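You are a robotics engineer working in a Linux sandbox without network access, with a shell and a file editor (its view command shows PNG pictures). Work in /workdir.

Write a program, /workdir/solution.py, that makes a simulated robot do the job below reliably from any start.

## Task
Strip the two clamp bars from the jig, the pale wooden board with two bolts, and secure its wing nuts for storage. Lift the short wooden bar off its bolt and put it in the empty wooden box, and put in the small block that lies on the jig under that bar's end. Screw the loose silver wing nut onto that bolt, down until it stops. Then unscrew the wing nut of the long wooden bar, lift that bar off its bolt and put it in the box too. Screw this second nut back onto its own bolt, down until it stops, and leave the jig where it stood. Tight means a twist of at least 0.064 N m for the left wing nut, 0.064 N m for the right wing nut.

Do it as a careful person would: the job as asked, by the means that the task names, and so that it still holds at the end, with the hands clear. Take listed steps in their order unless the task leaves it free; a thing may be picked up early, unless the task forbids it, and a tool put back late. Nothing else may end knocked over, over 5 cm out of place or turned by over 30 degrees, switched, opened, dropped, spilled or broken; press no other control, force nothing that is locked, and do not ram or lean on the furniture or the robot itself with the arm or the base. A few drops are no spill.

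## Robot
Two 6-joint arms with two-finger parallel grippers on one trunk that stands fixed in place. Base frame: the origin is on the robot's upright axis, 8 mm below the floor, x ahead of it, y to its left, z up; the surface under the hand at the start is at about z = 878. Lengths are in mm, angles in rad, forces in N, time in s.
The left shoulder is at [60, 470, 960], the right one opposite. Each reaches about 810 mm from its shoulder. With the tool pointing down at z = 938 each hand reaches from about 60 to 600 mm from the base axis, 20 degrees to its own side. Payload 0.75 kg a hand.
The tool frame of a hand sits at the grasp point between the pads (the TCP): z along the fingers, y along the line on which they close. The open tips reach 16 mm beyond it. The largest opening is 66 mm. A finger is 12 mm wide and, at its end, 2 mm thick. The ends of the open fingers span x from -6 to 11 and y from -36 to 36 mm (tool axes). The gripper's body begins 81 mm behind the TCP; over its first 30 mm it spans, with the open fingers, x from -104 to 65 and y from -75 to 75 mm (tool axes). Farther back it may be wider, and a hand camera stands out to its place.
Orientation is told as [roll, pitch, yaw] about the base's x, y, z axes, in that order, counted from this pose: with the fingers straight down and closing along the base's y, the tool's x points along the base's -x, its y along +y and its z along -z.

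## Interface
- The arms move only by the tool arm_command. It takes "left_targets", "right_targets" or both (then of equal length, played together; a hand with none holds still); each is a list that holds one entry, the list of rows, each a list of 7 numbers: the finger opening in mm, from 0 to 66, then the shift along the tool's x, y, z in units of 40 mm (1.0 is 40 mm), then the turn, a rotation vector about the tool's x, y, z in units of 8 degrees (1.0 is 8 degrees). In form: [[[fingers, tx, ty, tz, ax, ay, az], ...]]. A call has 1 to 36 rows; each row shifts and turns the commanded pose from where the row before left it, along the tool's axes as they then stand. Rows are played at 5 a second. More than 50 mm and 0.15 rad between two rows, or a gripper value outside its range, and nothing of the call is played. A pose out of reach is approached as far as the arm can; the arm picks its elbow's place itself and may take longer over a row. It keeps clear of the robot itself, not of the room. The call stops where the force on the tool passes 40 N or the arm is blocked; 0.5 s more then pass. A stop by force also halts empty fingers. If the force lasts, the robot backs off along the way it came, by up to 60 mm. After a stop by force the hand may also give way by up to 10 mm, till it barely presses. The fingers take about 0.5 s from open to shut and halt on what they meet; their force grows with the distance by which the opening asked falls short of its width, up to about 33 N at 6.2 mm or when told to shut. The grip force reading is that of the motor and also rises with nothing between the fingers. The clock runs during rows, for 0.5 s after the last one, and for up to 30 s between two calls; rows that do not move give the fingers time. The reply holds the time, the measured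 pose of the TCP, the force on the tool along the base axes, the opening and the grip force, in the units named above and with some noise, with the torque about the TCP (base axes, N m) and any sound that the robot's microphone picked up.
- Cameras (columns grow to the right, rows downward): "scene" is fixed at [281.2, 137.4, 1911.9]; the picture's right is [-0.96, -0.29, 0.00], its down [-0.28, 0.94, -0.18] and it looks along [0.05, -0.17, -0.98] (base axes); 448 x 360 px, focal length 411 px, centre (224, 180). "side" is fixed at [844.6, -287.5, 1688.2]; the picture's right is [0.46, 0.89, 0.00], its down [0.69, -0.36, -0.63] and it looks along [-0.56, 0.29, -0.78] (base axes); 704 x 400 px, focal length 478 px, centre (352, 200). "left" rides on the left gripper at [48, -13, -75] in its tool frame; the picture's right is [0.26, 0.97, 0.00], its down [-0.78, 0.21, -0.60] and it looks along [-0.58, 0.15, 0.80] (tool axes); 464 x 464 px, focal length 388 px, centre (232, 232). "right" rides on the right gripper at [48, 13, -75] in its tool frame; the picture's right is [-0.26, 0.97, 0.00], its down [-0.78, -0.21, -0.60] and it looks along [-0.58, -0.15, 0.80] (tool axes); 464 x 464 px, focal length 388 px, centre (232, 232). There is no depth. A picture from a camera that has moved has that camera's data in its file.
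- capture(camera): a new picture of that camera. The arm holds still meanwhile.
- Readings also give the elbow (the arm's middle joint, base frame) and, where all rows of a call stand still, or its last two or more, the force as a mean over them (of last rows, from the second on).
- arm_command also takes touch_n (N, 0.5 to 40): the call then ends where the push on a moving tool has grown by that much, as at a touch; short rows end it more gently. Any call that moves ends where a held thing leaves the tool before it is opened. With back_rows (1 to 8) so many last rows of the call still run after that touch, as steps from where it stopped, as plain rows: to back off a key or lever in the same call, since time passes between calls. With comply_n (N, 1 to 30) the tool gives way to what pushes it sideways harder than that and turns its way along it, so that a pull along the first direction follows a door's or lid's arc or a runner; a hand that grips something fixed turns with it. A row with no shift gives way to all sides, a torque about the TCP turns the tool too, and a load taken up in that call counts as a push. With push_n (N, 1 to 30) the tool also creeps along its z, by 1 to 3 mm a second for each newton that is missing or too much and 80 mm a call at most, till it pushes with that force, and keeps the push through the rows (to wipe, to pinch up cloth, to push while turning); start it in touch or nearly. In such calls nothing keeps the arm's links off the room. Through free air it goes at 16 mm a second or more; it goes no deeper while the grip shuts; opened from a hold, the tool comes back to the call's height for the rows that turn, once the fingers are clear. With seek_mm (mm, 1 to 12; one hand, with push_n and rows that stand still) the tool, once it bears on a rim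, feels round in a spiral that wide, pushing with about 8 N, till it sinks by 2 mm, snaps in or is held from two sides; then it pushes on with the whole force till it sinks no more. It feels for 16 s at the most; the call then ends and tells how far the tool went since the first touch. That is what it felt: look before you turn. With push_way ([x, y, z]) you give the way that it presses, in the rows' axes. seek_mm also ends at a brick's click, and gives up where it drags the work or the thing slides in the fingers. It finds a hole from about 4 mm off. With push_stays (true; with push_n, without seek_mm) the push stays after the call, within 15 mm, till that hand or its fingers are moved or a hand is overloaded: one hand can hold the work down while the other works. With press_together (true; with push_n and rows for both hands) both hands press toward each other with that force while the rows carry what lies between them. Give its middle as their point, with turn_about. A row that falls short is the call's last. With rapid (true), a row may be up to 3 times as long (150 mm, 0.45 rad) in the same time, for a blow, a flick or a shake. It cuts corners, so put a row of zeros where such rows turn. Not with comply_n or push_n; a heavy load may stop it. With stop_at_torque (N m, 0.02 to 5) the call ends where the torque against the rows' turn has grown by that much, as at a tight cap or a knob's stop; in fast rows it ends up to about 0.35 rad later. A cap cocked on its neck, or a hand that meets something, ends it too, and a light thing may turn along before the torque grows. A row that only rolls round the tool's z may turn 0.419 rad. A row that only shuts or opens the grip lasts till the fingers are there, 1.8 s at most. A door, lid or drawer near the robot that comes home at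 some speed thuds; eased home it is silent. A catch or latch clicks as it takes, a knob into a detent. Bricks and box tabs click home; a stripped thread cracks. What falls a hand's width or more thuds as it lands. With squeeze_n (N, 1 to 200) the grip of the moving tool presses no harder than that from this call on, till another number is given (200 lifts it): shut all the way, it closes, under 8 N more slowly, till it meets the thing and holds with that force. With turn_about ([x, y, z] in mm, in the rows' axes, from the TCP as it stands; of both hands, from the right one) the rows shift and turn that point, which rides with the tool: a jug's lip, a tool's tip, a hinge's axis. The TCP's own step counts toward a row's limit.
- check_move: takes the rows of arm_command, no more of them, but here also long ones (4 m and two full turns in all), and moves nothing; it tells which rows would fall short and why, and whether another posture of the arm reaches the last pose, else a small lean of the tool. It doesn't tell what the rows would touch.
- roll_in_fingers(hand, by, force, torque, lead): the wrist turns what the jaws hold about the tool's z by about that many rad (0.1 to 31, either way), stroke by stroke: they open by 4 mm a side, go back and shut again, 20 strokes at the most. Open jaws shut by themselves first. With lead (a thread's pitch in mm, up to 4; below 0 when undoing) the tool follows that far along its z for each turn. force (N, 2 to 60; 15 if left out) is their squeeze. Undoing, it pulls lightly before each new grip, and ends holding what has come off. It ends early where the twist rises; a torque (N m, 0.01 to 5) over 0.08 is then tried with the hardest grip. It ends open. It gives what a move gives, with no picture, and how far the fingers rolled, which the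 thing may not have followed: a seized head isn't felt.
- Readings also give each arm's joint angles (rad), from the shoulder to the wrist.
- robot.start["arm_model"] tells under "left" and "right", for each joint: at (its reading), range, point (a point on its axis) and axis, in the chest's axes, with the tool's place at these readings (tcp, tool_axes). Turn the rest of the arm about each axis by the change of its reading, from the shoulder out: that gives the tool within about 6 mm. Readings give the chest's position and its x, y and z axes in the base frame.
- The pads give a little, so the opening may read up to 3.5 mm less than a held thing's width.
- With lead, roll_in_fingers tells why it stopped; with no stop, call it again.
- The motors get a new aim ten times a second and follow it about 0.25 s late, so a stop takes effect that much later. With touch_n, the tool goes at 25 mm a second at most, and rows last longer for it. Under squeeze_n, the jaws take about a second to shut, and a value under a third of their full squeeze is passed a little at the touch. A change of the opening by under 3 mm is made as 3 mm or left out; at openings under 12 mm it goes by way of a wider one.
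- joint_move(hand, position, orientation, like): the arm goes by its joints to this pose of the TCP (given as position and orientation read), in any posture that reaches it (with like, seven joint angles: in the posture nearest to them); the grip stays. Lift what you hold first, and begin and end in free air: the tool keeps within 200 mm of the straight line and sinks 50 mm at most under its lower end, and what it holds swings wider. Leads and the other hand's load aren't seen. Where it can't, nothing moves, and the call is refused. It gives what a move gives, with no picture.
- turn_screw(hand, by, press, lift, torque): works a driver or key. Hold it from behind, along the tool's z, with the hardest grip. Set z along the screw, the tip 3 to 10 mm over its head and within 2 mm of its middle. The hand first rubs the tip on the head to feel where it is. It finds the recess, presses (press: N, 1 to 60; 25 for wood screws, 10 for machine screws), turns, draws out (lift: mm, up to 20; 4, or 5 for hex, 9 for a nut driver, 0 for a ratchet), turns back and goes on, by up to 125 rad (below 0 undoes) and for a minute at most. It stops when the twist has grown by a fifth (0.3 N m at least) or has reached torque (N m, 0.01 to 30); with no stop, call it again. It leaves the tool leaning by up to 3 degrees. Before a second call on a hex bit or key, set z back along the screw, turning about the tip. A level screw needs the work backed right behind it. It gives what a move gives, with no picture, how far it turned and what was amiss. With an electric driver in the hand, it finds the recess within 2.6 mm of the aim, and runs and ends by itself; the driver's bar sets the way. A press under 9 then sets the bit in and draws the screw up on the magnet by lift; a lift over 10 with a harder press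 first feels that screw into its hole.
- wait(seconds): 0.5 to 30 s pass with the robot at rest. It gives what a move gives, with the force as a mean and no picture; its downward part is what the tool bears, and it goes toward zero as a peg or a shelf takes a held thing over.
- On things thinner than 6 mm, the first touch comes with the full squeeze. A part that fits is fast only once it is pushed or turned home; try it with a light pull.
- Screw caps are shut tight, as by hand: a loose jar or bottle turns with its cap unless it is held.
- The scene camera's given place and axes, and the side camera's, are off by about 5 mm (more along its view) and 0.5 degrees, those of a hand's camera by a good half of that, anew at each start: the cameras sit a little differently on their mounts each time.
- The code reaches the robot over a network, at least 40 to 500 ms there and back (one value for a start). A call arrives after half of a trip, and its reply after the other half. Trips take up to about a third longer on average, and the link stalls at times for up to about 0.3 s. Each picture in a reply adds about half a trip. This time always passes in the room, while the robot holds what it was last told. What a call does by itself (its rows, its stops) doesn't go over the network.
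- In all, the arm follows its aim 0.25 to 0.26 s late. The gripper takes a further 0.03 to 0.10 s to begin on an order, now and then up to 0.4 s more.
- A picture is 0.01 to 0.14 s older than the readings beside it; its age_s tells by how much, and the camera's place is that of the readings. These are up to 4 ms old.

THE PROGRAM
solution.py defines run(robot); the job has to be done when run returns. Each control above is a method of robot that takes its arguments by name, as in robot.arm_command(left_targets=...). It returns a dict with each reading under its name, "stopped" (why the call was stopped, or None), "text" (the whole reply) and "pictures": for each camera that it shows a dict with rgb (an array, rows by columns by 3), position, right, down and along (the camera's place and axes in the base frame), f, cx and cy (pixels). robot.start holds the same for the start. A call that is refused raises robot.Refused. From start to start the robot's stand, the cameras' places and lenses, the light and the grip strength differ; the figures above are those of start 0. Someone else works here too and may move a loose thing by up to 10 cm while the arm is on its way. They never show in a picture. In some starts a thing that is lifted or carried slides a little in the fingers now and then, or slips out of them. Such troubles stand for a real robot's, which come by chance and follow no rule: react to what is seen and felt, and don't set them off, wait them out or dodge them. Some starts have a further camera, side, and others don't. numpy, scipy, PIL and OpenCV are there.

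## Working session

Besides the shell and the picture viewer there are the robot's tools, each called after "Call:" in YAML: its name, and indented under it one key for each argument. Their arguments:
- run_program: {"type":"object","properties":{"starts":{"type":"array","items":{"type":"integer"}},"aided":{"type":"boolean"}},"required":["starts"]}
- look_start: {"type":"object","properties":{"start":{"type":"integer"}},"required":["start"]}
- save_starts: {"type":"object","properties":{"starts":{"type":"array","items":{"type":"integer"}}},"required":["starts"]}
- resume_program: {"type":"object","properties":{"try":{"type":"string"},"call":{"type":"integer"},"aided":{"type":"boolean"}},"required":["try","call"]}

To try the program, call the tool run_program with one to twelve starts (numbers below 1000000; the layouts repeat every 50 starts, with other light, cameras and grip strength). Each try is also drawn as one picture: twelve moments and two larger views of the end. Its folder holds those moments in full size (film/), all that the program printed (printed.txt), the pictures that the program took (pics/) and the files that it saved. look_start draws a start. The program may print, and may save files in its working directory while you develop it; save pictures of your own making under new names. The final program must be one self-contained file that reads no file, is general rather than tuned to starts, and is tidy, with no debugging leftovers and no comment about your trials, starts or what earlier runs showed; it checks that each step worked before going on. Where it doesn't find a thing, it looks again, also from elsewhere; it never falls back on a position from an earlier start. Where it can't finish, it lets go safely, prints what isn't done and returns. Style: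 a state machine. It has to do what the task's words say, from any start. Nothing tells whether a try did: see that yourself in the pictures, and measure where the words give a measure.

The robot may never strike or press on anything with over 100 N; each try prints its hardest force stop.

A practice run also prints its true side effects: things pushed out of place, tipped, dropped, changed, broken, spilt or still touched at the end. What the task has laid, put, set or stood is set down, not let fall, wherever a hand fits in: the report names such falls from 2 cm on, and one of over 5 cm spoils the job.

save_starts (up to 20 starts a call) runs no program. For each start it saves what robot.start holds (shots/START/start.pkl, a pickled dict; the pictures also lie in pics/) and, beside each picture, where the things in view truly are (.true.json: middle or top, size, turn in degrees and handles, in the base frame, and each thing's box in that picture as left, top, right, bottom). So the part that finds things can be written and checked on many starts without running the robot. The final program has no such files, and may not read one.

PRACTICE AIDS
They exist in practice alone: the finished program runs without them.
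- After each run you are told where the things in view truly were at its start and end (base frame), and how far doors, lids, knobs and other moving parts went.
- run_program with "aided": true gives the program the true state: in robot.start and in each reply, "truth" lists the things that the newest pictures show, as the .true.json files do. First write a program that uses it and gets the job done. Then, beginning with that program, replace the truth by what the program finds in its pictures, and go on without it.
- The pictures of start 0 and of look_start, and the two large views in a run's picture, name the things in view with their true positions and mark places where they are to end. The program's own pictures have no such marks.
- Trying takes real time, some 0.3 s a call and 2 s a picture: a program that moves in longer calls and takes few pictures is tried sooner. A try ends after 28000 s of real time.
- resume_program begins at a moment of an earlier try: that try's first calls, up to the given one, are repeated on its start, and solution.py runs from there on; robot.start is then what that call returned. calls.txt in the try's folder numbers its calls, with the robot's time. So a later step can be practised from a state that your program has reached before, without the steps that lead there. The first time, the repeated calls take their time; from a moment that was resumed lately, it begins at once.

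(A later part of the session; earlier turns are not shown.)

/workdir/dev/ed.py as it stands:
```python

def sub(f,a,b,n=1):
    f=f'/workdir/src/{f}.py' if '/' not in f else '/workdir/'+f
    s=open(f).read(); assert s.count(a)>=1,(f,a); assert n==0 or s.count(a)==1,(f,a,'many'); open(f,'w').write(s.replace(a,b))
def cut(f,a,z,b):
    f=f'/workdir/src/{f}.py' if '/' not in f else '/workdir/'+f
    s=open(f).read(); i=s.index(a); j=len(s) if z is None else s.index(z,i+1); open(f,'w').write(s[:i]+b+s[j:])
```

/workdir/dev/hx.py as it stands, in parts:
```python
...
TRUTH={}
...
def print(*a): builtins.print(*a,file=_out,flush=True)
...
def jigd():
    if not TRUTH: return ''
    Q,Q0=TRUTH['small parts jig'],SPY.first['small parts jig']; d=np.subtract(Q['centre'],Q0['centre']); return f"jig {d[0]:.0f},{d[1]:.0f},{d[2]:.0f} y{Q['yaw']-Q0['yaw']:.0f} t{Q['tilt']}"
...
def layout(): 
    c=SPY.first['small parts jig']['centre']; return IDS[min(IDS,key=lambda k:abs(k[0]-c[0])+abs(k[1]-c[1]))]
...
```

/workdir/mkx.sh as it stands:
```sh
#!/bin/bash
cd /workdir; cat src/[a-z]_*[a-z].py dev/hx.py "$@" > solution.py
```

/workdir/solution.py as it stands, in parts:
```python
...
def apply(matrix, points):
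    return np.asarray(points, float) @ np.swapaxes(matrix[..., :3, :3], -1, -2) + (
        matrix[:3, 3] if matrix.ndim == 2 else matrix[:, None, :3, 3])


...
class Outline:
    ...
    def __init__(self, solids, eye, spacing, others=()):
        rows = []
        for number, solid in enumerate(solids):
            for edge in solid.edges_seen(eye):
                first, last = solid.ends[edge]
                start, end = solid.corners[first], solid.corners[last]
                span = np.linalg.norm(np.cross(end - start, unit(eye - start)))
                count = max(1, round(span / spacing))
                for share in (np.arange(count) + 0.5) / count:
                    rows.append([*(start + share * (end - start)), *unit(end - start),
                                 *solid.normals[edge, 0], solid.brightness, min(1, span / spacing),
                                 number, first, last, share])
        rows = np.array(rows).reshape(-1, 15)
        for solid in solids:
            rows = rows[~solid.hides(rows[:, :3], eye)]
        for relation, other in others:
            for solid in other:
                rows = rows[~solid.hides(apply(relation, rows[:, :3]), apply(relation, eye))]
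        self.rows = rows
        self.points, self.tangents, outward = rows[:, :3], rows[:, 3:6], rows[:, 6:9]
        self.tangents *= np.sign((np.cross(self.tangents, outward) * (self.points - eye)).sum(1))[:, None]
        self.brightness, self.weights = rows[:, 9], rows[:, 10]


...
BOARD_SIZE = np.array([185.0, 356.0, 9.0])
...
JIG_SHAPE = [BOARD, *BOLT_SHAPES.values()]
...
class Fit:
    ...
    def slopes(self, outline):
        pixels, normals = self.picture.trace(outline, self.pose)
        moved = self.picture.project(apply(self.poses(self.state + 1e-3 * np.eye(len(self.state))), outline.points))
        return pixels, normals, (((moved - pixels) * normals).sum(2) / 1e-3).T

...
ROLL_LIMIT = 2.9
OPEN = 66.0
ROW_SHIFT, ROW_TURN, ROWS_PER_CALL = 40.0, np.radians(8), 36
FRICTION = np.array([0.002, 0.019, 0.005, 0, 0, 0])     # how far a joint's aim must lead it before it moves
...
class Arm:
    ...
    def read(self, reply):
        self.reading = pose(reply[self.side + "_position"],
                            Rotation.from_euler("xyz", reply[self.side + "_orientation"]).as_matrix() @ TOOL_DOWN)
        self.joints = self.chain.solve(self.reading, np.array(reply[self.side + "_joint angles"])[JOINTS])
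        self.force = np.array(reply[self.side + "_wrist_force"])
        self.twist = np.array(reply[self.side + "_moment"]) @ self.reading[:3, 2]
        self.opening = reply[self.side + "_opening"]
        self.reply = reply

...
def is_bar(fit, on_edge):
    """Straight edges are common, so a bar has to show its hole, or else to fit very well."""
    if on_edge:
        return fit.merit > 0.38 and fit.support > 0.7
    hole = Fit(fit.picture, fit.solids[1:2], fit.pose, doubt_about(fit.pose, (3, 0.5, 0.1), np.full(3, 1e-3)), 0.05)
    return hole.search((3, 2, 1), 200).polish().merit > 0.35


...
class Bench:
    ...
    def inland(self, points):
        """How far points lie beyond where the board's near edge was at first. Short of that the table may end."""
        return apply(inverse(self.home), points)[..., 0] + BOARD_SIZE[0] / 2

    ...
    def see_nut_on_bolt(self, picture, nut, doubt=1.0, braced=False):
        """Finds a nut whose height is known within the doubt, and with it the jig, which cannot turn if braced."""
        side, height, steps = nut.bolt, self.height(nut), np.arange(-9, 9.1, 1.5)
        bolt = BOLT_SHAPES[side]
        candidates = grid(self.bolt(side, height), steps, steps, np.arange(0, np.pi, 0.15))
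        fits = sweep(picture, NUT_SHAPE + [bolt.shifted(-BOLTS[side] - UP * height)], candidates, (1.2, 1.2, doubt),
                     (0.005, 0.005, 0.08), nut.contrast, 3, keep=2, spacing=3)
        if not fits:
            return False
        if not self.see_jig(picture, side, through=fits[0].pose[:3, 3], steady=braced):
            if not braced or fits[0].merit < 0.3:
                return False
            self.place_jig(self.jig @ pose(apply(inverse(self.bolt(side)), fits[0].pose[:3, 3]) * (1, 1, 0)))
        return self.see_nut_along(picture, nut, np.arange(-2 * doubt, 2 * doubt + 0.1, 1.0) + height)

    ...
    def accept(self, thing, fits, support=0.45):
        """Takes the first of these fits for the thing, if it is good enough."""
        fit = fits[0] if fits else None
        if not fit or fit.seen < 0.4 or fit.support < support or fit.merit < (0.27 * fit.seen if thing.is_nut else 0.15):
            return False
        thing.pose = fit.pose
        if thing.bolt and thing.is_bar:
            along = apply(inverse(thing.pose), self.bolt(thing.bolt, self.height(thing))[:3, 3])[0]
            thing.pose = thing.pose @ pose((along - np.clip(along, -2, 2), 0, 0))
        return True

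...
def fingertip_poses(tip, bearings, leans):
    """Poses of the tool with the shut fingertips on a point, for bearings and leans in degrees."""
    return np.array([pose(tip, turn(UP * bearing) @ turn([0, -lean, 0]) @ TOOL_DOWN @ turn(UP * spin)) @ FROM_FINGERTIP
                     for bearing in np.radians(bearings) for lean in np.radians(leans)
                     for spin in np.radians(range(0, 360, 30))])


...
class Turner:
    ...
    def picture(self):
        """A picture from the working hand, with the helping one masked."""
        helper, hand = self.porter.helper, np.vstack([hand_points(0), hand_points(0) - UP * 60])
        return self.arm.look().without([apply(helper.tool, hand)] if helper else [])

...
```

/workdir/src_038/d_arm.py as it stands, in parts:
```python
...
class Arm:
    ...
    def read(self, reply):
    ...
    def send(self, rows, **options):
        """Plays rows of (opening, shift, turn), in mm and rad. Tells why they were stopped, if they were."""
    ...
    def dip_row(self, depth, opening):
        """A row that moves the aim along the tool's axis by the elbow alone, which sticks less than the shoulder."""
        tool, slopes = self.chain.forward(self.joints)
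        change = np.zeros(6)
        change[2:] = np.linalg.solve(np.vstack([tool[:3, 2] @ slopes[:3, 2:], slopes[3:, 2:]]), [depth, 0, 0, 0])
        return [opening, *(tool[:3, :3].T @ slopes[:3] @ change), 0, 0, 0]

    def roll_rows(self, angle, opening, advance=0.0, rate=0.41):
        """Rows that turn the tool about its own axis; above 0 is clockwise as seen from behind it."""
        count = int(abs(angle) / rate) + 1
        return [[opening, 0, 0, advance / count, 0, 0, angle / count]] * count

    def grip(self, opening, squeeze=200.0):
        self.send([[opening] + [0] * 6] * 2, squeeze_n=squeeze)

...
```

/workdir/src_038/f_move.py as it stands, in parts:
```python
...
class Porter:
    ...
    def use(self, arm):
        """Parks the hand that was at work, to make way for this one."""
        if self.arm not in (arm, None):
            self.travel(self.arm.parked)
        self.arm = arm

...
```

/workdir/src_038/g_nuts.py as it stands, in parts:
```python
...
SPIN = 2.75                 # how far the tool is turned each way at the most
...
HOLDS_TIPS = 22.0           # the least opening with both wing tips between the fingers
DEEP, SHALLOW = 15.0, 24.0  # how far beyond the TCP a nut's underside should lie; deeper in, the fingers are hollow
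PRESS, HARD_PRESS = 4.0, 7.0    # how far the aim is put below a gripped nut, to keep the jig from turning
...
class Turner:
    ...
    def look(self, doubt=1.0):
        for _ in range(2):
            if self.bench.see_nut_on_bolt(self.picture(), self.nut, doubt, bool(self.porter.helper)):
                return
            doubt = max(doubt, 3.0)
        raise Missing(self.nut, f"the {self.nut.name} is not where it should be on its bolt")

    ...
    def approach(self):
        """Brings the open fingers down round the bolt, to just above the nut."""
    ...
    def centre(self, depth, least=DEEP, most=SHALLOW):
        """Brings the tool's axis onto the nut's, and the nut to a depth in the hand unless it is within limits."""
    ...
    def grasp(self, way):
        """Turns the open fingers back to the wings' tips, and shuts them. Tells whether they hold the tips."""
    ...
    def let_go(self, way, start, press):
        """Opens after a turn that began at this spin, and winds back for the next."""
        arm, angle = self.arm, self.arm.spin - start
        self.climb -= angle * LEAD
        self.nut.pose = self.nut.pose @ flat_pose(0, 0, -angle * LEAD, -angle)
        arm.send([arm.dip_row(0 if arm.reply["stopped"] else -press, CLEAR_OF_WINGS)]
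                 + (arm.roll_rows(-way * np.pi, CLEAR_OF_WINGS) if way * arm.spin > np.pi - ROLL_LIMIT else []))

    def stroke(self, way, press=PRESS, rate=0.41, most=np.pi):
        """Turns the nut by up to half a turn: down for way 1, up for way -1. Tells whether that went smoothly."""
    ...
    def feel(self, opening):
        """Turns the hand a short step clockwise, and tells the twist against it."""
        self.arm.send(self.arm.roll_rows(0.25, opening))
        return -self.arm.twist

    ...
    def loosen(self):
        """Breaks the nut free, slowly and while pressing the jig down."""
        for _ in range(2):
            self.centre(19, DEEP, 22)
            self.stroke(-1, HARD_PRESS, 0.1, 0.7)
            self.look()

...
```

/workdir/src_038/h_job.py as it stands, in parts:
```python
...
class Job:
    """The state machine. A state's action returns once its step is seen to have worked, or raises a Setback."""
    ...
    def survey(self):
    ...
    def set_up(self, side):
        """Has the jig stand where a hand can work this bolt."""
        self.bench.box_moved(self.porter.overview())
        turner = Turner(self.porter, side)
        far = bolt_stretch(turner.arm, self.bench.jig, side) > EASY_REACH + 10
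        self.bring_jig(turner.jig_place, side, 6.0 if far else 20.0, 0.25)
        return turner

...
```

```bash
cd /workdir && cat > dev/x12.py <<'E'
def main(robot):
    global JOB
    JOB=j=Job(robot); j.survey(); b,p=j.bench,j.porter
    t=j.set_up('left'); n=t.nut; t.approach(); a=t.arm
    def st():
        N,Q=TRUTH[n.name],TRUTH['small parts jig']; return f"r{(N['yaw']-Q['yaw'])%360:.0f} z{N['centre'][2]-Q['centre'][2]:.0f} {N['foot_top_z']}"
    print('XX idle',np.mean([t.feel(50) for _ in range(10)]).round(3),st(),f'h{t.height:.1f}')
    for k in range(16):
        t.centre(19,DEEP,22); tw=[]
        if t.grasp(1):
            start=a.spin; a.send([a.dip_row(PRESS,0)])
            while a.opening>HOLDS_TIPS and a.spin<min(start+2.9,SPIN-.2): tw.append(f'{100*t.feel(0):.0f}')
            o=a.opening; a.grip(50); t.let_go(1,start,PRESS)
        t.look(); print('XX',k,*tw,'|',o,st(),f'h{t.height:.1f}',jigd())
    p.use(None)
E
./mkx.sh dev/dbg.py dev/x12.py
```

```text
(no output)
```

Call:
run_program:
  starts: [429,443,3]
  aided: true

```text
start 429: the program ran to its end; ended at 403 s after 340 calls; force stops 0; side effects: none; picture: runs/041_start429/film.png
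truly, at the start (base frame, mm): short hold-down bar middle [369.0, 16.0, 895.0], turned -33.0 degrees; kit box top [403.0, -181.0, 866.0], turned -92.0 degrees; heel block middle [383.0, -10.0, 884.0], turned -61.0 degrees; small parts jig middle [389.0, 149.0, 895.0], turned -92.0 degrees; long hold-down bar middle [380.0, 117.0, 883.0], turned -38.0 degrees; left wing nut middle [382.0, 115.0, 911.0], turned -92.0 degrees; right wing nut middle [276.0, -78.0, 869.0], turned -92.0 degrees; kit box middle [403.0, -181.0, 891.0], turned -92.0 degrees; pine offcut middle [545.0, -255.0, 868.0], turned -127.0 degrees; pine offcut middle [550.0, -300.0, 868.0], turned -10.0 degrees; pine offcut middle [540.0, -345.0, 868.0], turned -135.0 degrees
truly, at the end (base frame, mm): short hold-down bar middle [368.0, 19.0, 895.0], turned -34.0 degrees; kit box top [403.0, -181.0, 866.0], turned -92.0 degrees; heel block middle [382.0, -8.0, 884.0], turned -62.0 degrees; small parts jig middle [386.0, 152.0, 895.0], turned -91.0 degrees; long hold-down bar middle [378.0, 120.0, 883.0], turned -37.0 degrees; kit box middle [403.0, -181.0, 891.0], turned -92.0 degrees; left wing nut middle [380.0, 118.0, 902.0], turned 177.0 degrees; pine offcut middle [540.0, -345.0, 868.0], turned -135.0 degrees; pine offcut middle [550.0, -300.0, 868.0], turned -10.0 degrees; right wing nut middle [276.0, -78.0, 869.0], turned -92.0 degrees; pine offcut middle [545.0, -255.0, 868.0], turned -127.0 degrees; sanding block middle [544.0, -525.0, 876.0], turned -84.0 degrees

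start 443: the program ran to its end; ended at 544 s after 354 calls; force stops 0; side effects: none; picture: runs/041_start443/film.png
truly, at the start (base frame, mm): short hold-down bar middle [376.0, 51.0, 912.0], turned -29.0 degrees; kit box top [423.0, -143.0, 883.0], turned -87.0 degrees; heel block middle [391.0, 26.0, 901.0], turned -57.0 degrees; small parts jig middle [385.0, 185.0, 912.0], turned -87.0 degrees; long hold-down bar middle [379.0, 153.0, 899.0], turned -34.0 degrees; left wing nut middle [381.0, 151.0, 928.0], turned -87.0 degrees; right wing nut middle [289.0, -49.0, 886.0], turned -87.0 degrees; kit box middle [423.0, -143.0, 908.0], turned -87.0 degrees; pine offcut middle [570.0, -207.0, 885.0], turned -122.0 degrees; pine offcut middle [575.0, -251.0, 891.0], turned -96.0 degrees; pine offcut middle [569.0, -294.0, 887.0], turned -131.0 degrees
truly, at the end (base frame, mm): short hold-down bar middle [374.0, 55.0, 912.0], turned -31.0 degrees; kit box top [423.0, -143.0, 883.0], turned -87.0 degrees; heel block middle [389.0, 29.0, 901.0], turned -59.0 degrees; small parts jig middle [381.0, 189.0, 912.0], turned -86.0 degrees; long hold-down bar middle [376.0, 157.0, 899.0], turned -32.0 degrees; left wing nut middle [378.0, 155.0, 919.0], turned -119.0 degrees; kit box middle [423.0, -143.0, 908.0], turned -87.0 degrees; pine offcut middle [569.0, -294.0, 887.0], turned -131.0 degrees; right wing nut middle [289.0, -49.0, 886.0], turned -87.0 degrees; pine offcut middle [575.0, -251.0, 891.0], turned -96.0 degrees; sanding block middle [589.0, -476.0, 893.0], turned -79.0 degrees; pine offcut middle [570.0, -207.0, 885.0], turned -122.0 degrees

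start 3: the program ran to its end; ended at 421 s after 334 calls; force stops 0; side effects: none; picture: runs/041_start3/film.png
truly, at the start (base frame, mm): short hold-down bar middle [323.0, 41.0, 897.0], turned -31.0 degrees; kit box top [361.0, -155.0, 868.0], turned -90.0 degrees; heel block middle [337.0, 15.0, 886.0], turned -60.0 degrees; small parts jig middle [339.0, 175.0, 897.0], turned -90.0 degrees; long hold-down bar middle [331.0, 143.0, 885.0], turned -36.0 degrees; left wing nut middle [333.0, 140.0, 913.0], turned -90.0 degrees; kit box middle [361.0, -155.0, 893.0], turned -90.0 degrees; right wing nut middle [231.0, -55.0, 871.0], turned -90.0 degrees; pine offcut middle [505.0, -226.0, 870.0], turned -125.0 degrees; pine offcut middle [511.0, -271.0, 870.0], turned -9.0 degrees; pine offcut middle [502.0, -316.0, 870.0], turned -133.0 degrees
truly, at the end (base frame, mm): short hold-down bar middle [322.0, 44.0, 897.0], turned -33.0 degrees; kit box top [361.0, -155.0, 868.0], turned -90.0 degrees; heel block middle [336.0, 18.0, 886.0], turned -62.0 degrees; small parts jig middle [338.0, 178.0, 897.0], turned -90.0 degrees; long hold-down bar middle [330.0, 145.0, 885.0], turned -36.0 degrees; left wing nut middle [333.0, 143.0, 904.0], turned 116.0 degrees; kit box middle [361.0, -155.0, 893.0], turned -90.0 degrees; pine offcut middle [502.0, -316.0, 870.0], turned -133.0 degrees; pine offcut middle [511.0, -271.0, 870.0], turned -9.0 degrees; sanding block middle [510.0, -496.0, 878.0], turned -82.0 degrees; right wing nut middle [231.0, -55.0, 871.0], turned -90.0 degrees
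```

```bash
cd /workdir && for s in 429 443 3; do echo "--- $s"; grep -E "^XX|  !|Error" runs/041_start$s/out.txt | cut -c1-130; done
```

```text
--- 429
XX idle 0.017 r0 z16 [902.0, 921.0] h26.6
XX 0 12 16 12 16 9 13 18 9 12 11 | 25.8 r222 z16 [902.0, 920.0] h25.9 jig -4,3,0 y2 t5
XX 1 13 11 21 17 12 11 13 14 19 11 17 18 | 26.2 r56 z15 [901.0, 920.0] h25.2 jig -3,3,0 y1 t5
XX 2 19 22 18 16 21 18 16 15 10 15 17 9 | 26.0 r253 z15 [901.0, 919.0] h24.6 jig -4,3,0 y2 t5
XX 3 14 17 10 14 10 9 16 20 5 15 16 19 | 26.4 r91 z14 [900.0, 918.0] h25.1 jig -2,3,0 y1 t5
XX 4 15 12 18 14 17 13 19 10 17 17 17 7 | 26.6 r288 z14 [899.0, 918.0] h23.6 jig -2,3,0 y1 t5
XX 5 14 15 14 15 12 23 12 18 13 20 18 13 | 28.4 r118 z13 [899.0, 917.0] h23.2 jig 0,2,0 y1 t5
XX 6 18 14 21 14 21 16 17 23 15 12 15 10 | 28.4 r310 z12 [898.0, 917.0] h22.8 jig -1,3,0 y1 t5
XX 7 20 13 19 16 20 11 21 17 16 18 15 20 | 28.0 r145 z12 [897.0, 916.0] h21.7 jig -1,3,0 y1 t5
XX 8 12 12 15 15 22 15 17 9 12 13 14 13 | 28.4 r337 z11 [897.0, 916.0] h21.7 jig -1,3,0 y1 t5
XX 9 10 16 14 12 16 21 17 16 19 16 20 19 | 27.8 r172 z11 [896.0, 915.0] h21.1 jig -2,3,0 y1 t5
XX 10 10 14 12 13 17 20 22 18 19 12 15 11 | 28.0 r10 z10 [896.0, 914.0] h20.0 jig -1,3,0 y1 t5
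XX 11 19 13 21 13 15 17 10 14 12 12 8 | 28.0 r216 z10 [895.0, 914.0] h19.6 jig -2,4,0 y1 t5
XX 12 19 18 19 13 19 18 19 14 9 19 5 14 | 28.0 r51 z9 [895.0, 913.0] h18.7 jig -2,4,0 y1 t5
XX 13 17 17 13 20 11 15 15 18 13 16 18 15 | 28.0 r247 z8 [894.0, 913.0] h18.2 jig -2,4,0 y1 t5
XX 14 16 19 19 21 16 21 19 20 13 16 11 13 | 28.4 r77 z8 [894.0, 912.0] h18.2 jig -2,4,0 y1 t5
XX 15 15 15 15 12 19 11 19 20 17 14 13 17 | 28.4 r268 z7 [893.0, 911.0] h17.5 jig -2,4,0 y1 t5
--- 443
XX idle 0.019 r0 z16 [919.0, 937.0] h27.5
XX 0 17 18 20 19 15 9 15 15 12 13 | 28.1 r218 z16 [918.0, 937.0] h26.1 jig 0,1,0 y0 t5
XX 1 13 22 15 11 22 10 14 12 8 18 14 11 | 28.1 r48 z15 [918.0, 936.0] h25.3 jig 1,1,0 y-1 t5
XX 2 9 11 13 13 12 9 18 12 10 23 12 17 | 25.7 r241 z14 [917.0, 936.0] h24.5 jig 0,2,0 y0 t5
XX 3 21 11 13 11 13 16 11 17 10 17 15 13 | 28.1 r73 z14 [917.0, 935.0] h24.7 jig 2,1,0 y-1 t5
XX 4 18 18 17 12 19 17 22 19 20 13 16 12 | 28.1 r264 z13 [916.0, 934.0] h24.6 jig 2,1,0 y-1 t5
XX 5 16 20 21 17 22 18 17 14 21 20 17 17 | 28.1 r96 z13 [916.0, 934.0] h23.2 jig 2,1,0 y-1 t5
XX 6 21 17 20 16 14 19 16 17 15 11 10 13 | 25.9 r288 z12 [915.0, 933.0] h22.7 jig 1,2,0 y-1 t5
XX 7 15 15 15 15 18 3 14 | 17.3 r234 z12 [915.0, 933.0] h22.6 jig -1,3,0 y0 t5
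XX 8 13 12 17 15 11 10 17 12 16 17 19 17 | 28.1 r65 z11 [914.0, 933.0] h21.5 jig -1,4,0 y0 t5
XX 9 21 16 19 22 19 20 13 15 16 14 16 19 | 25.9 r257 z11 [914.0, 932.0] h21.2 jig -3,5,0 y1 t5
XX 10 16 12 11 14 8 11 14 12 18 14 21 21 | 28.1 r87 z10 [913.0, 931.0] h20.6 jig -3,5,0 y1 t5
XX 11 14 21 13 13 16 18 12 21 14 22 16 10 | 28.1 r278 z10 [913.0, 931.0] h20.1 jig -2,5,0 y0 t5
XX 12 10 11 17 21 22 21 19 17 16 8 16 12 | 25.7 r114 z9 [912.0, 930.0] h19.2 jig -4,6,0 y1 t5
XX 13 10 16 21 12 15 10 14 10 13 11 12 12 | 28.1 r305 z8 [911.0, 930.0] h19.5 jig -4,6,0 y1 t5
XX 14 19 11 8 10 13 11 12 10 9 11 17 9 | 28.1 r136 z8 [910.0, 929.0] h19.0 jig -5,6,0 y1 t5
XX 15 18 14 22 22 19 18 21 21 20 19 18 18 | 28.1 r327 z7 [910.0, 929.0] h18.8 jig -3,6,0 y1 t5
--- 3
XX idle 0.028 r0 z16 [904.0, 923.0] h27.7
XX 0 16 24 13 23 23 17 21 13 17 27 11 | 28.2 r204 z16 [904.0, 922.0] h25.1 jig -1,1,0 y0 t5
XX 1 24 15 20 11 24 11 22 9 19 17 7 13 | 26.2 r34 z15 [903.0, 922.0] h25.3 jig -4,3,0 y1 t5
XX 2 14 19 14 16 16 18 14 11 18 19 21 19 | 26.2 r224 z15 [902.0, 921.0] h24.9 jig -3,2,0 y1 t5
XX 3 18 13 21 13 21 19 18 8 10 10 15 12 | 28.2 r55 z14 [902.0, 920.0] h24.3 jig -3,2,0 y1 t5
XX 4 24 14 14 26 22 21 13 10 13 11 11 13 | 28.2 r245 z14 [901.0, 920.0] h23.6 jig -3,2,0 y1 t5
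XX 5 14 11 23 11 11 13 14 24 14 19 14 17 | 28.2 r75 z13 [901.0, 919.0] h23.6 jig -2,2,0 y1 t5
XX 6 22 22 19 20 24 20 18 21 21 18 25 15 | 28.2 r265 z12 [900.0, 918.0] h22.7 jig -3,3,0 y1 t5
XX 7 19 15 15 16 22 23 17 21 15 17 23 16 | 28.2 r97 z12 [900.0, 918.0] h21.6 jig -3,3,0 y1 t5
XX 8 15 15 14 17 16 17 23 19 19 20 21 17 | 28.2 r287 z11 [899.0, 917.0] h21.1 jig -3,3,0 y1 t5
XX 9 15 10 11 13 12 21 20 15 20 20 22 20 | 28.2 r117 z11 [898.0, 917.0] h20.7 jig -4,3,0 y1 t5
XX 10 20 22 24 17 22 19 19 10 19 13 17 16 | 28.2 r307 z10 [898.0, 916.0] h20.5 jig -2,3,0 y1 t5
XX 11 10 19 21 23 19 17 19 15 18 22 18 20 | 28.2 r137 z9 [897.0, 916.0] h20.1 jig -3,3,0 y1 t5
XX 12 24 21 17 12 17 24 8 16 17 15 18 18 | 28.2 r326 z9 [896.0, 915.0] h18.7 jig -3,3,0 y1 t5
XX 13 25 22 21 11 11 23 15 9 16 12 12 23 | 28.2 r156 z8 [896.0, 915.0] h18.1 jig -3,4,0 y1 t5
XX 14 23 24 19 18 22 10 19 16 18 16 20 11 | 28.2 r347 z8 [895.0, 914.0] h18.0 jig -2,3,0 y1 t5
XX 15 19 25 16 22 17 11 13 14 12 16 | 28.2 r206 z7 [895.0, 913.0] h17.1 jig -1,3,0 y0 t5
```

```bash
cd /workdir && cat > dev/x13.py <<'E'
def main(robot):
    global JOB
    JOB=j=Job(robot); j.survey(); b,p=j.bench,j.porter
    t=j.set_up('left'); n=t.nut; t.approach(); a=t.arm
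    def st():
        N,Q=TRUTH[n.name],TRUTH['small parts jig']; return f"r{(N['yaw']-Q['yaw'])%360:.0f} z{N['centre'][2]-Q['centre'][2]:.0f} {N['foot_top_z']}"
    print('XX idle',np.mean([t.feel(50) for _ in range(10)]).round(3),st(),f'h{t.height:.1f}')
    t.loosen()
    for k in range(2): t.centre(19,DEEP,22); t.stroke(-1); t.look(); print('XX up',st())
    if layout()==29:
        for k in range(6):
            t.centre(17,DEEP,19); t.grasp(1)
            a.read(robot.roll_in_fingers(hand=a.side,by=2.5,lead=1.27,torque=0.064,force=30)); a.aim_axes=a.reading[:3,:3]; a.slack[:]=0
            a.grip(50); t.look(); print('XX rif',st(),jigd())
    else:
        for k in range(4):
            t.centre(19,DEEP,22); tw=[]
            if t.grasp(1):
                start=a.spin; a.send([a.dip_row(PRESS,0)])
                while a.opening>HOLDS_TIPS and a.spin<min(start+2.9,SPIN-.2):
                    a.send(a.roll_rows(.1,0)); tw.append(f'{-100*a.twist:.0f}')
                a.grip(50); t.let_go(1,start,PRESS)
            t.look(); print('XX',k,*tw,'|',st(),jigd())
        for k in range(3):
            t.centre(19,DEEP,22); tw=[]
            if t.grasp(-1):
                start=a.spin; a.send([a.dip_row(PRESS,0)])
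                while a.opening>HOLDS_TIPS and a.spin>max(start-2.9,-SPIN+.2):
                    a.send(a.roll_rows(-.1,0)); tw.append(f'{a.twist*100:.0f}')
                a.grip(50); t.let_go(-1,start,PRESS)
            t.look(); print('XX back',k,*tw,'|',st(),jigd())
    p.use(None)
E
./mkx.sh dev/dbg.py dev/x13.py
```

```text
(no output)
```

Call:
run_program:
  starts: [429,443]
  aided: true

```text
start 429: the program ran to its end; ended at 249 s after 101 calls; force stops 0; side effects: none; picture: runs/042_start429/film.png
truly, at the start (base frame, mm): short hold-down bar middle [369.0, 16.0, 895.0], turned -33.0 degrees; kit box top [403.0, -181.0, 866.0], turned -92.0 degrees; heel block middle [383.0, -10.0, 884.0], turned -61.0 degrees; small parts jig middle [389.0, 149.0, 895.0], turned -92.0 degrees; long hold-down bar middle [380.0, 117.0, 883.0], turned -38.0 degrees; left wing nut middle [382.0, 115.0, 911.0], turned -92.0 degrees; right wing nut middle [276.0, -78.0, 869.0], turned -92.0 degrees; kit box middle [403.0, -181.0, 891.0], turned -92.0 degrees; pine offcut middle [545.0, -255.0, 868.0], turned -127.0 degrees; pine offcut middle [550.0, -300.0, 868.0], turned -10.0 degrees; pine offcut middle [540.0, -345.0, 868.0], turned -135.0 degrees
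truly, at the end (base frame, mm): short hold-down bar middle [369.0, 18.0, 895.0], turned -34.0 degrees; kit box top [403.0, -181.0, 866.0], turned -92.0 degrees; heel block middle [383.0, -8.0, 884.0], turned -62.0 degrees; small parts jig middle [388.0, 152.0, 895.0], turned -91.0 degrees; long hold-down bar middle [380.0, 119.0, 883.0], turned -37.0 degrees; kit box middle [403.0, -181.0, 891.0], turned -92.0 degrees; left wing nut middle [381.0, 117.0, 911.0], turned -100.0 degrees; pine offcut middle [540.0, -345.0, 868.0], turned -135.0 degrees; pine offcut middle [550.0, -300.0, 868.0], turned -10.0 degrees; right wing nut middle [276.0, -78.0, 869.0], turned -92.0 degrees; pine offcut middle [545.0, -255.0, 868.0], turned -127.0 degrees; sanding block middle [544.0, -525.0, 876.0], turned -84.0 degrees

start 443: the program ran to its end; ended at 482 s after 317 calls; force stops 0; side effects: none; picture: runs/042_start443/film.png
truly, at the start (base frame, mm): short hold-down bar middle [376.0, 51.0, 912.0], turned -29.0 degrees; kit box top [423.0, -143.0, 883.0], turned -87.0 degrees; heel block middle [391.0, 26.0, 901.0], turned -57.0 degrees; small parts jig middle [385.0, 185.0, 912.0], turned -87.0 degrees; long hold-down bar middle [379.0, 153.0, 899.0], turned -34.0 degrees; left wing nut middle [381.0, 151.0, 928.0], turned -87.0 degrees; right wing nut middle [289.0, -49.0, 886.0], turned -87.0 degrees; kit box middle [423.0, -143.0, 908.0], turned -87.0 degrees; pine offcut middle [570.0, -207.0, 885.0], turned -122.0 degrees; pine offcut middle [575.0, -251.0, 891.0], turned -96.0 degrees; pine offcut middle [569.0, -294.0, 887.0], turned -131.0 degrees
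truly, at the end (base frame, mm): short hold-down bar middle [376.0, 52.0, 912.0], turned -32.0 degrees; kit box top [423.0, -143.0, 883.0], turned -87.0 degrees; heel block middle [390.0, 27.0, 901.0], turned -60.0 degrees; small parts jig middle [386.0, 187.0, 912.0], turned -87.0 degrees; long hold-down bar middle [380.0, 154.0, 899.0], turned -34.0 degrees; left wing nut middle [382.0, 152.0, 929.0], turned 178.0 degrees; kit box middle [423.0, -143.0, 908.0], turned -87.0 degrees; pine offcut middle [569.0, -294.0, 887.0], turned -131.0 degrees; right wing nut middle [289.0, -49.0, 886.0], turned -87.0 degrees; pine offcut middle [575.0, -251.0, 891.0], turned -96.0 degrees; sanding block middle [589.0, -476.0, 893.0], turned -79.0 degrees; pine offcut middle [570.0, -207.0, 885.0], turned -122.0 degrees
```

```bash
cd /workdir && for s in 429 443; do echo "--- $s"; grep -E "^XX|  !|Error" runs/042_start$s/out.txt | cut -c1-260; done
```

```text
--- 429
XX idle 0.018 r0 z16 [902.0, 921.0] h26.5
XX up r254 z17 [903.0, 921.0]
XX up r74 z18 [904.0, 922.0]
  ! 70 142.5 ['fingers rolled: 0.489', 'strokes: 1', 'stopped: the grip shut on nothing']
XX rif r71 z18 [904.0, 922.0] jig -2,3,0 y1 t5
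  ! 75 156.3 ['fingers rolled: 2.496', 'strokes: 2']
XX rif r289 z17 [903.0, 922.0] jig 0,2,0 y1 t5
  ! 80 171.4 ['fingers rolled: 2.496', 'strokes: 2']
XX rif r147 z17 [903.0, 921.0] jig 0,2,0 y0 t5
  ! 85 192.7 ['fingers rolled: 2.478', 'strokes: 2']
XX rif r4 z16 [902.0, 921.0] jig 0,3,0 y1 t5
  ! 90 212.4 ['fingers rolled: 0.489', 'strokes: 2', 'stopped: the twist at the wrist rose to the torque asked for']
XX rif r1 z16 [902.0, 921.0] jig -1,3,0 y1 t5
  ! 95 232.8 ['fingers rolled: 0.593', 'strokes: 2', 'stopped: the twist at the wrist rose to the torque asked for']
XX rif r351 z16 [902.0, 921.0] jig -1,3,0 y1 t5
--- 443
XX idle 0.025 r0 z16 [919.0, 937.0] h26.8
XX up r259 z17 [920.0, 938.0]
XX up r79 z18 [921.0, 939.0]
XX 0 8 4 7 5 -3 9 9 5 8 8 7 9 4 9 3 5 6 6 7 4 6 9 10 11 2 6 7 10 7 9 | r268 z17 [920.0, 938.0] jig 1,2,0 y0 t5
XX 1 6 10 13 4 -2 2 8 11 11 5 12 8 6 2 6 7 7 5 8 0 11 5 11 0 2 8 0 -1 2 2 | r97 z17 [920.0, 938.0] jig 1,2,0 y0 t5
XX 2 1 5 5 8 -1 12 7 -1 9 0 1 5 13 12 20 20 15 19 17 19 21 22 20 23 20 21 21 23 21 23 | r287 z16 [919.0, 937.0] jig 0,3,0 y0 t5
XX 3 17 15 18 11 13 16 12 11 17 19 14 16 22 8 10 13 19 13 14 10 14 20 21 10 14 14 15 10 13 16 | r118 z15 [918.0, 937.0] jig 1,2,0 y0 t5
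XX back 0 9 10 11 17 20 17 19 16 14 17 16 20 11 12 21 11 15 13 9 12 15 13 16 15 18 14 18 21 19 22 | r286 z16 [919.0, 937.0] jig 1,2,0 y0 t5
XX back 1 8 13 7 20 17 15 13 14 14 15 22 16 15 9 17 7 10 7 3 0 3 6 4 3 1 5 6 7 2 7 | r93 z17 [920.0, 937.0] jig 1,2,0 y0 t5
XX back 2 -3 -0 1 1 2 1 8 8 0 -2 7 7 8 0 -0 2 2 -1 6 5 5 5 7 -2 -2 1 -0 1 -3 2 | r265 z17 [920.0, 938.0] jig 1,2,0 y0 t5
```

```bash
cd /workdir && cat src/[a-z]_*.py > solution.py && python - <<'E'
import ast,re,collections
s=open('solution.py').read(); t=ast.parse(s)
words=collections.Counter(re.findall(r'[A-Za-z_]\w*',s))
names=set()
for n in ast.walk(t):
    if isinstance(n,(ast.FunctionDef,ast.ClassDef)): names.add(n.name)
    if isinstance(n,ast.Name) and isinstance(n.ctx,ast.Store): names.add(n.id)
    if isinstance(n,ast.Attribute) and isinstance(n.ctx,ast.Store): names.add(n.attr)
    if isinstance(n,ast.arg): names.add(n.arg)
print('once:',[n for n in names if words[n]<2])
loads={n.attr for n in ast.walk(t) if isinstance(n,ast.Attribute) and isinstance(n.ctx,ast.Load)}
print('attrs never read:',{n.attr for n in ast.walk(t) if isinstance(n,ast.Attribute) and isinstance(n.ctx,ast.Store)}-loads)
for f in ast.walk(t):
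    if isinstance(f,ast.FunctionDef):
        st={n.id for n in ast.walk(f) if isinstance(n,ast.Name) and isinstance(n.ctx,ast.Store)}|{a.arg for a in f.args.args}
        ld={n.id for n in ast.walk(f) if isinstance(n,ast.Name) and isinstance(n.ctx,ast.Load)}
        if st-ld-{'_','self'}: print(f.name,st-ld-{'_','self'})
print([(i+1,len(l)) for i,l in enumerate(s.split('\n')) if len(l)>120])
print(re.findall(r'.*(?:truth|pickle|open\(|trial|debug|squeeze).*',s))
E
```

```text
once: ['force']
attrs never read: {'rows', 'force'}
edges_seen {'eye'}
hides {'eye'}
[(810, 123), (1045, 123), (1087, 121), (1099, 124), (1139, 122), (1296, 125), (1398, 122), (1509, 129), (1620, 122)]
['    def grip(self, opening, squeeze=200.0):', '        self.send([[opening] + [0] * 6] * 2, squeeze_n=squeeze)']
```

```bash
cd /workdir && for n in 810 1045 1087 1099 1139 1296 1398 1509 1620; do sed -n ${n}p solution.py; done; grep -n "\.rows\|\.smooth\|\.rgb" dev/*.py | cut -d: -f1 | uniq | tr '\n' ' '; grep -n "\.smooth\|\.rgb\|\.spread\b" solution.py
```

```text
            gain = self.error_spread @ slopes.T @ np.linalg.inv(slopes @ self.error_spread @ slopes.T + noise + fit.spread)
        candidates = grid(self.table, np.arange(-150, 250, 10.0), np.arange(-520, 520, 10.0), np.arange(-1.57, 1.57, 0.07))
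        if not fit or fit.seen < 0.4 or fit.support < support or fit.merit < (0.27 * fit.seen if thing.is_nut else 0.15):
                     (2, 1, 2 * cocked), (0.04 * cocked, 0.06 * cocked, 0.02), bar.contrast, 3, [(self.jig, JIG_SHAPE[1:])])
            found += [(fit.merit - 0.04 * bool(face), face, fit) for fit in fits if not thing.is_bar or is_bar(fit, face)]
    tools = np.concatenate([fingertip_poses(edge[np.argmax(bench.inland(edge) > -12)], range(-90, 91, 15), range(10, 51, 10))
        spots = [centre + self.bench.table[:3, :3] @ (x, y, 0) for x in (0, -110, 110) for y in (0, -110, 110, -220, 220)]
                 - 5 * np.minimum(room, 35) - 3 * np.minimum(rim, 50) + 10 * np.maximum(arm.stretch(tools) - EASY_REACH + 15, 0))
        pivot, edge = apply(bench.jig, [(0, -150, 0), (way * BOARD_SIZE[0] / 2, 140, -BOARD_SIZE[2] + 2 - 3 * (way > 0))])
dev/ba.py dev/eng.py dev/hx.py dev/m6.py dev/m8.py 278:        self.rgb = shot["rgb"].astype(np.float32)
281:        self.size = np.array(self.rgb.shape[1::-1])
284:        self.covered = np.zeros(self.rgb.shape[:2], np.uint8)
285:        self.smooth = cv2.GaussianBlur(self.rgb, (0, 0), 0.8)
286:        self.grey = self.smooth.mean(2)
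442:        self.spread = self.doubt @ np.linalg.inv(stiffness) @ self.doubt.T
787:            spread = np.linalg.solve(lever, np.linalg.solve(lever, fit.spread).T)
810:            gain = self.error_spread @ slopes.T @ np.linalg.inv(slopes @ self.error_spread @ slopes.T + noise + fit.spread)
```

```bash
cd /workdir/dev && cat > p9.py <<'E'
from ed import *
sub('b_shape',"""                first, last = solid.ends[edge]
                start, end = solid.corners[first], solid.corners[last]
""","""                start, end = solid.corners[solid.ends[edge]]
""")
sub('b_shape',"for number, solid in enumerate(solids):","for solid in solids:")
sub('b_shape',"""solid.brightness, min(1, span / spacing),
                                 number, first, last, share])
        rows = np.array(rows).reshape(-1, 15)""","""solid.brightness, min(1, span / spacing)])
        rows = np.array(rows).reshape(-1, 11)""")
sub('b_shape',"        self.rows = rows\n","")
sub('c_see',"""        self.smooth = cv2.GaussianBlur(self.rgb, (0, 0), 0.8)
        self.grey = self.smooth.mean(2)
""","""        self.grey = cv2.GaussianBlur(self.rgb, (0, 0), 0.8).mean(2)
""")
sub('d_arm',"""        self.force = np.array(reply[self.side + "_wrist_force"])\n""","")
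sub('d_arm',"""    def grip(self, opening, squeeze=200.0):
        self.send([[opening] + [0] * 6] * 2, squeeze_n=squeeze)""","""    def grip(self, opening):
        self.send([[opening] + [0] * 6] * 2, squeeze_n=FULL_SQUEEZE)""")
sub('d_arm',"OPEN = 66.0\n","OPEN, FULL_SQUEEZE = 66.0, 200.0\n")
sub('d_arm',"""            gain = self.error_spread @ slopes.T @ np.linalg.inv(slopes @ self.error_spread @ slopes.T + noise + fit.spread)
""","""            expected = slopes @ self.error_spread @ slopes.T + noise + fit.spread
            gain = self.error_spread @ slopes.T @ np.linalg.inv(expected)
""")
sub('e_bench',"np.arange(-520, 520, 10.0), np.arange(-1.57, 1.57, 0.07))","np.arange(-520, 520, 10.0),\n                          np.arange(-1.57, 1.57, 0.07))")
sub('e_bench',"""        fit = fits[0] if fits else None
        if not fit or fit.seen < 0.4 or fit.support < support or fit.merit < (0.27 * fit.seen if thing.is_nut else 0.15):
            return False
        thing.pose = fit.pose
""","""        if not fits:
            return False
        fit = fits[0]
        if fit.seen < 0.4 or fit.support < support or fit.merit < (0.27 * fit.seen if thing.is_nut else 0.15):
            return False
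        thing.pose = fit.pose
""")
sub('e_bench',"0.02), bar.contrast, 3, [(self.jig, JIG_SHAPE[1:])])","0.02), bar.contrast, 3,\n                     [(self.jig, JIG_SHAPE[1:])])")
sub('e_bench',"face, fit) for fit in fits if not thing.is_bar or is_bar(fit, face)]","face, fit) for fit in fits\n                      if not thing.is_bar or is_bar(fit, face)]")
sub('f_move',"""    tools = np.concatenate([fingertip_poses(edge[np.argmax(bench.inland(edge) > -12)], range(-90, 91, 15), range(10, 51, 10))
                            for edge in edges])
""","""    tips = [edge[np.argmax(bench.inland(edge) > -12)] for edge in edges]
    tools = np.concatenate([fingertip_poses(tip, range(-90, 91, 15), range(10, 51, 10)) for tip in tips])
""")
sub('f_move',"@ (x, y, 0) for x in (0, -110, 110) for y","@ (x, y, 0)\n                 for x in (0, -110, 110) for y")
sub('f_move',"np.minimum(rim, 50) + 10 * np.maximum","np.minimum(rim, 50)\n                 + 10 * np.maximum")
sub('f_move',"""        pivot, edge = apply(bench.jig, [(0, -150, 0), (way * BOARD_SIZE[0] / 2, 140, -BOARD_SIZE[2] + 2 - 3 * (way > 0))])
""","""        pivot = apply(bench.jig, (0, -150, 0))
        edge = apply(bench.jig, (way * BOARD_SIZE[0] / 2, 140, -BOARD_SIZE[2] + 2 - 3 * (way > 0)))
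""")
sub('dev/hx.py',"LOG=[]\n","LOG=[]\nArm.force=property(lambda a:np.array(a.reply[a.side+'_wrist_force']))\n")
E
python p9.py && cd .. && cat src/[a-z]_*.py > solution.py && python -c "import solution" && awk 'length>120' solution.py | wc -l; wc solution.py; grep -n "#" solution.py | grep -v -- "-----" | cut -c1-160
```

```text
0
  2081  12165 104408 solution.py
13:# Lengths are in mm and angles in rad. A pose is a 4 x 4 matrix.
182:# The jig's frame lies in the middle of the board's top: x away from the robot, y to its left.
183:# The board rests on its near edge and on a runner, so it slopes.
188:THREAD_TOP, THREAD_END = 54.0, 27.5     # the heights between which a nut runs
194:SHANK = [Solid(lathed([(3.17, -40), (3.17, -0.9), (2.3, 0)]))]       # the upper part of a bolt, from its top
198:# The frames of the loose things lie in the middle of their undersides.
211:TOPPLED = pose((0, -8.0, 8.3), turn([-np.radians(118), 0, 0]))      # a nut that rests on its rim and its wings
212:PERCHED = pose((-8.3, 0, 7.3), turn([0, np.radians(61), 0]))        # one that rests on its rim and one wing
226:# The gripper, in the tool's frame.
228:FROM_FINGERTIP = pose((-3, 0, -FINGERTIP))      # the tool's frame, from the middle of the shut fingertips
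229:TURNING_HAND = 110.0                            # how far from its axis the gripper's body reaches
490:WRIST = np.array([0.0, 0.0, -200.0])        # the wrist's centre in the tool's frame
491:EASY_REACH, FULL_REACH = 580.0, 597.0       # from the shoulder to the wrist's centre
495:FRICTION = np.array([0.002, 0.019, 0.005, 0, 0, 0])     # how far a joint's aim must lead it before it moves
554:        self.slack = np.zeros(6)            # where each joint's aim stands within its friction, -1 to 1
831:TABLE_LIP = 45.0        # how far before the board a thing can still lie on the table
863:        self.bolt = None            # the bolt that it is on
864:        self.held = None            # its pose in the tool's frame while a hand holds it
865:        self.missing = False        # whether it has to be looked for
866:        self.misses = 0             # how many times in a row a hand has failed to take it or to set it down
886:        self.box_from_above = None      # the box's pose as the scene camera has it
1157:LEANS = np.arange(-40, 41, 5.0)     # degrees about the line on which the fingers close
1158:TIP_GAP = 3.5                       # how far the fingertips stay above a thing's underside
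1159:PLAY, LEAST_PLAY = 16.0, 8.0        # how much wider than a thing the fingers open, to take it and to let it go
1160:LANE = flat_pose(-8, 18, BOX_FLOOR, np.radians(75))     # the part of the box that is kept free for the long bar
1178:        self.makeshift = by_hub or offset != 0      # good only for moving the thing to where there is more room
1311:EMPTY = 7.5         # with a smaller opening than this the fingers hold nothing
1313:NEAR_VIEW, SEARCH_VIEW, BOX_VIEW = 175.0, 250.0, 330.0      # how far the camera is from what it looks at
1323:        self.helper = None          # the other arm, while it holds the jig down
1641:LEAD = PITCH / (2 * np.pi)  # mm for each rad
1642:SPIN = 2.75                 # how far the tool is turned each way at the most
1643:WOUND = ROLL_LIMIT - np.pi / 2      # the spin near which a stroke begins
1644:CLEAR_OF_WINGS = 50.0       # the opening for turning back
1645:HOLDS_TIPS = 22.0           # the least opening with both wing tips between the fingers
1646:DEEP, SHALLOW = 15.0, 24.0  # how far beyond the TCP a nut's underside should lie; deeper in, the fingers are hollow
1647:PRESS, HARD_PRESS = 4.0, 7.0    # how far the aim is put below a gripped nut, to keep the jig from turning
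1648:TIGHT, TWIST_NOISE = 0.064, 0.07    # N m
1671:        self.sink = 1.5         # how far below its aim the hand tends to come to rest
1672:        self.climb = 0.0        # how far the nut has gone up the thread, by the count of its turns
1901:TABLE_HEIGHT = 872.0        # roughly; the pictures tell it better
```

```bash
cd /workdir && python - <<'E'
s=open('src/a_geom.py').read()
doc='''"""Strips the two clamp bars from the jig, puts them in the box, and screws both wing nuts down.

Things are found by laying their shapes on the edges of a picture. Arm moves a hand to true poses, Bench keeps
track of what lies where, Porter carries things, Turner works a nut along its bolt, and Job is the state machine.
"""

'''
open('src/a_geom.py','w').write(doc+s)
E
cat src/[a-z]_*.py > solution.py && python -c "import solution" && cp -r src src_043 && head -12 solution.py
```

```text
"""Strips the two clamp bars from the jig, puts them in the box, and screws both wing nuts down.

Things are found by laying their shapes on the edges of a picture. Arm moves a hand to true poses, Bench keeps
track of what lies where, Porter carries things, Turner works a nut along its bolt, and Job is the state machine.
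"""

import copy
from collections import Counter
from enum import Enum
from itertools import cycle

import cv2
```

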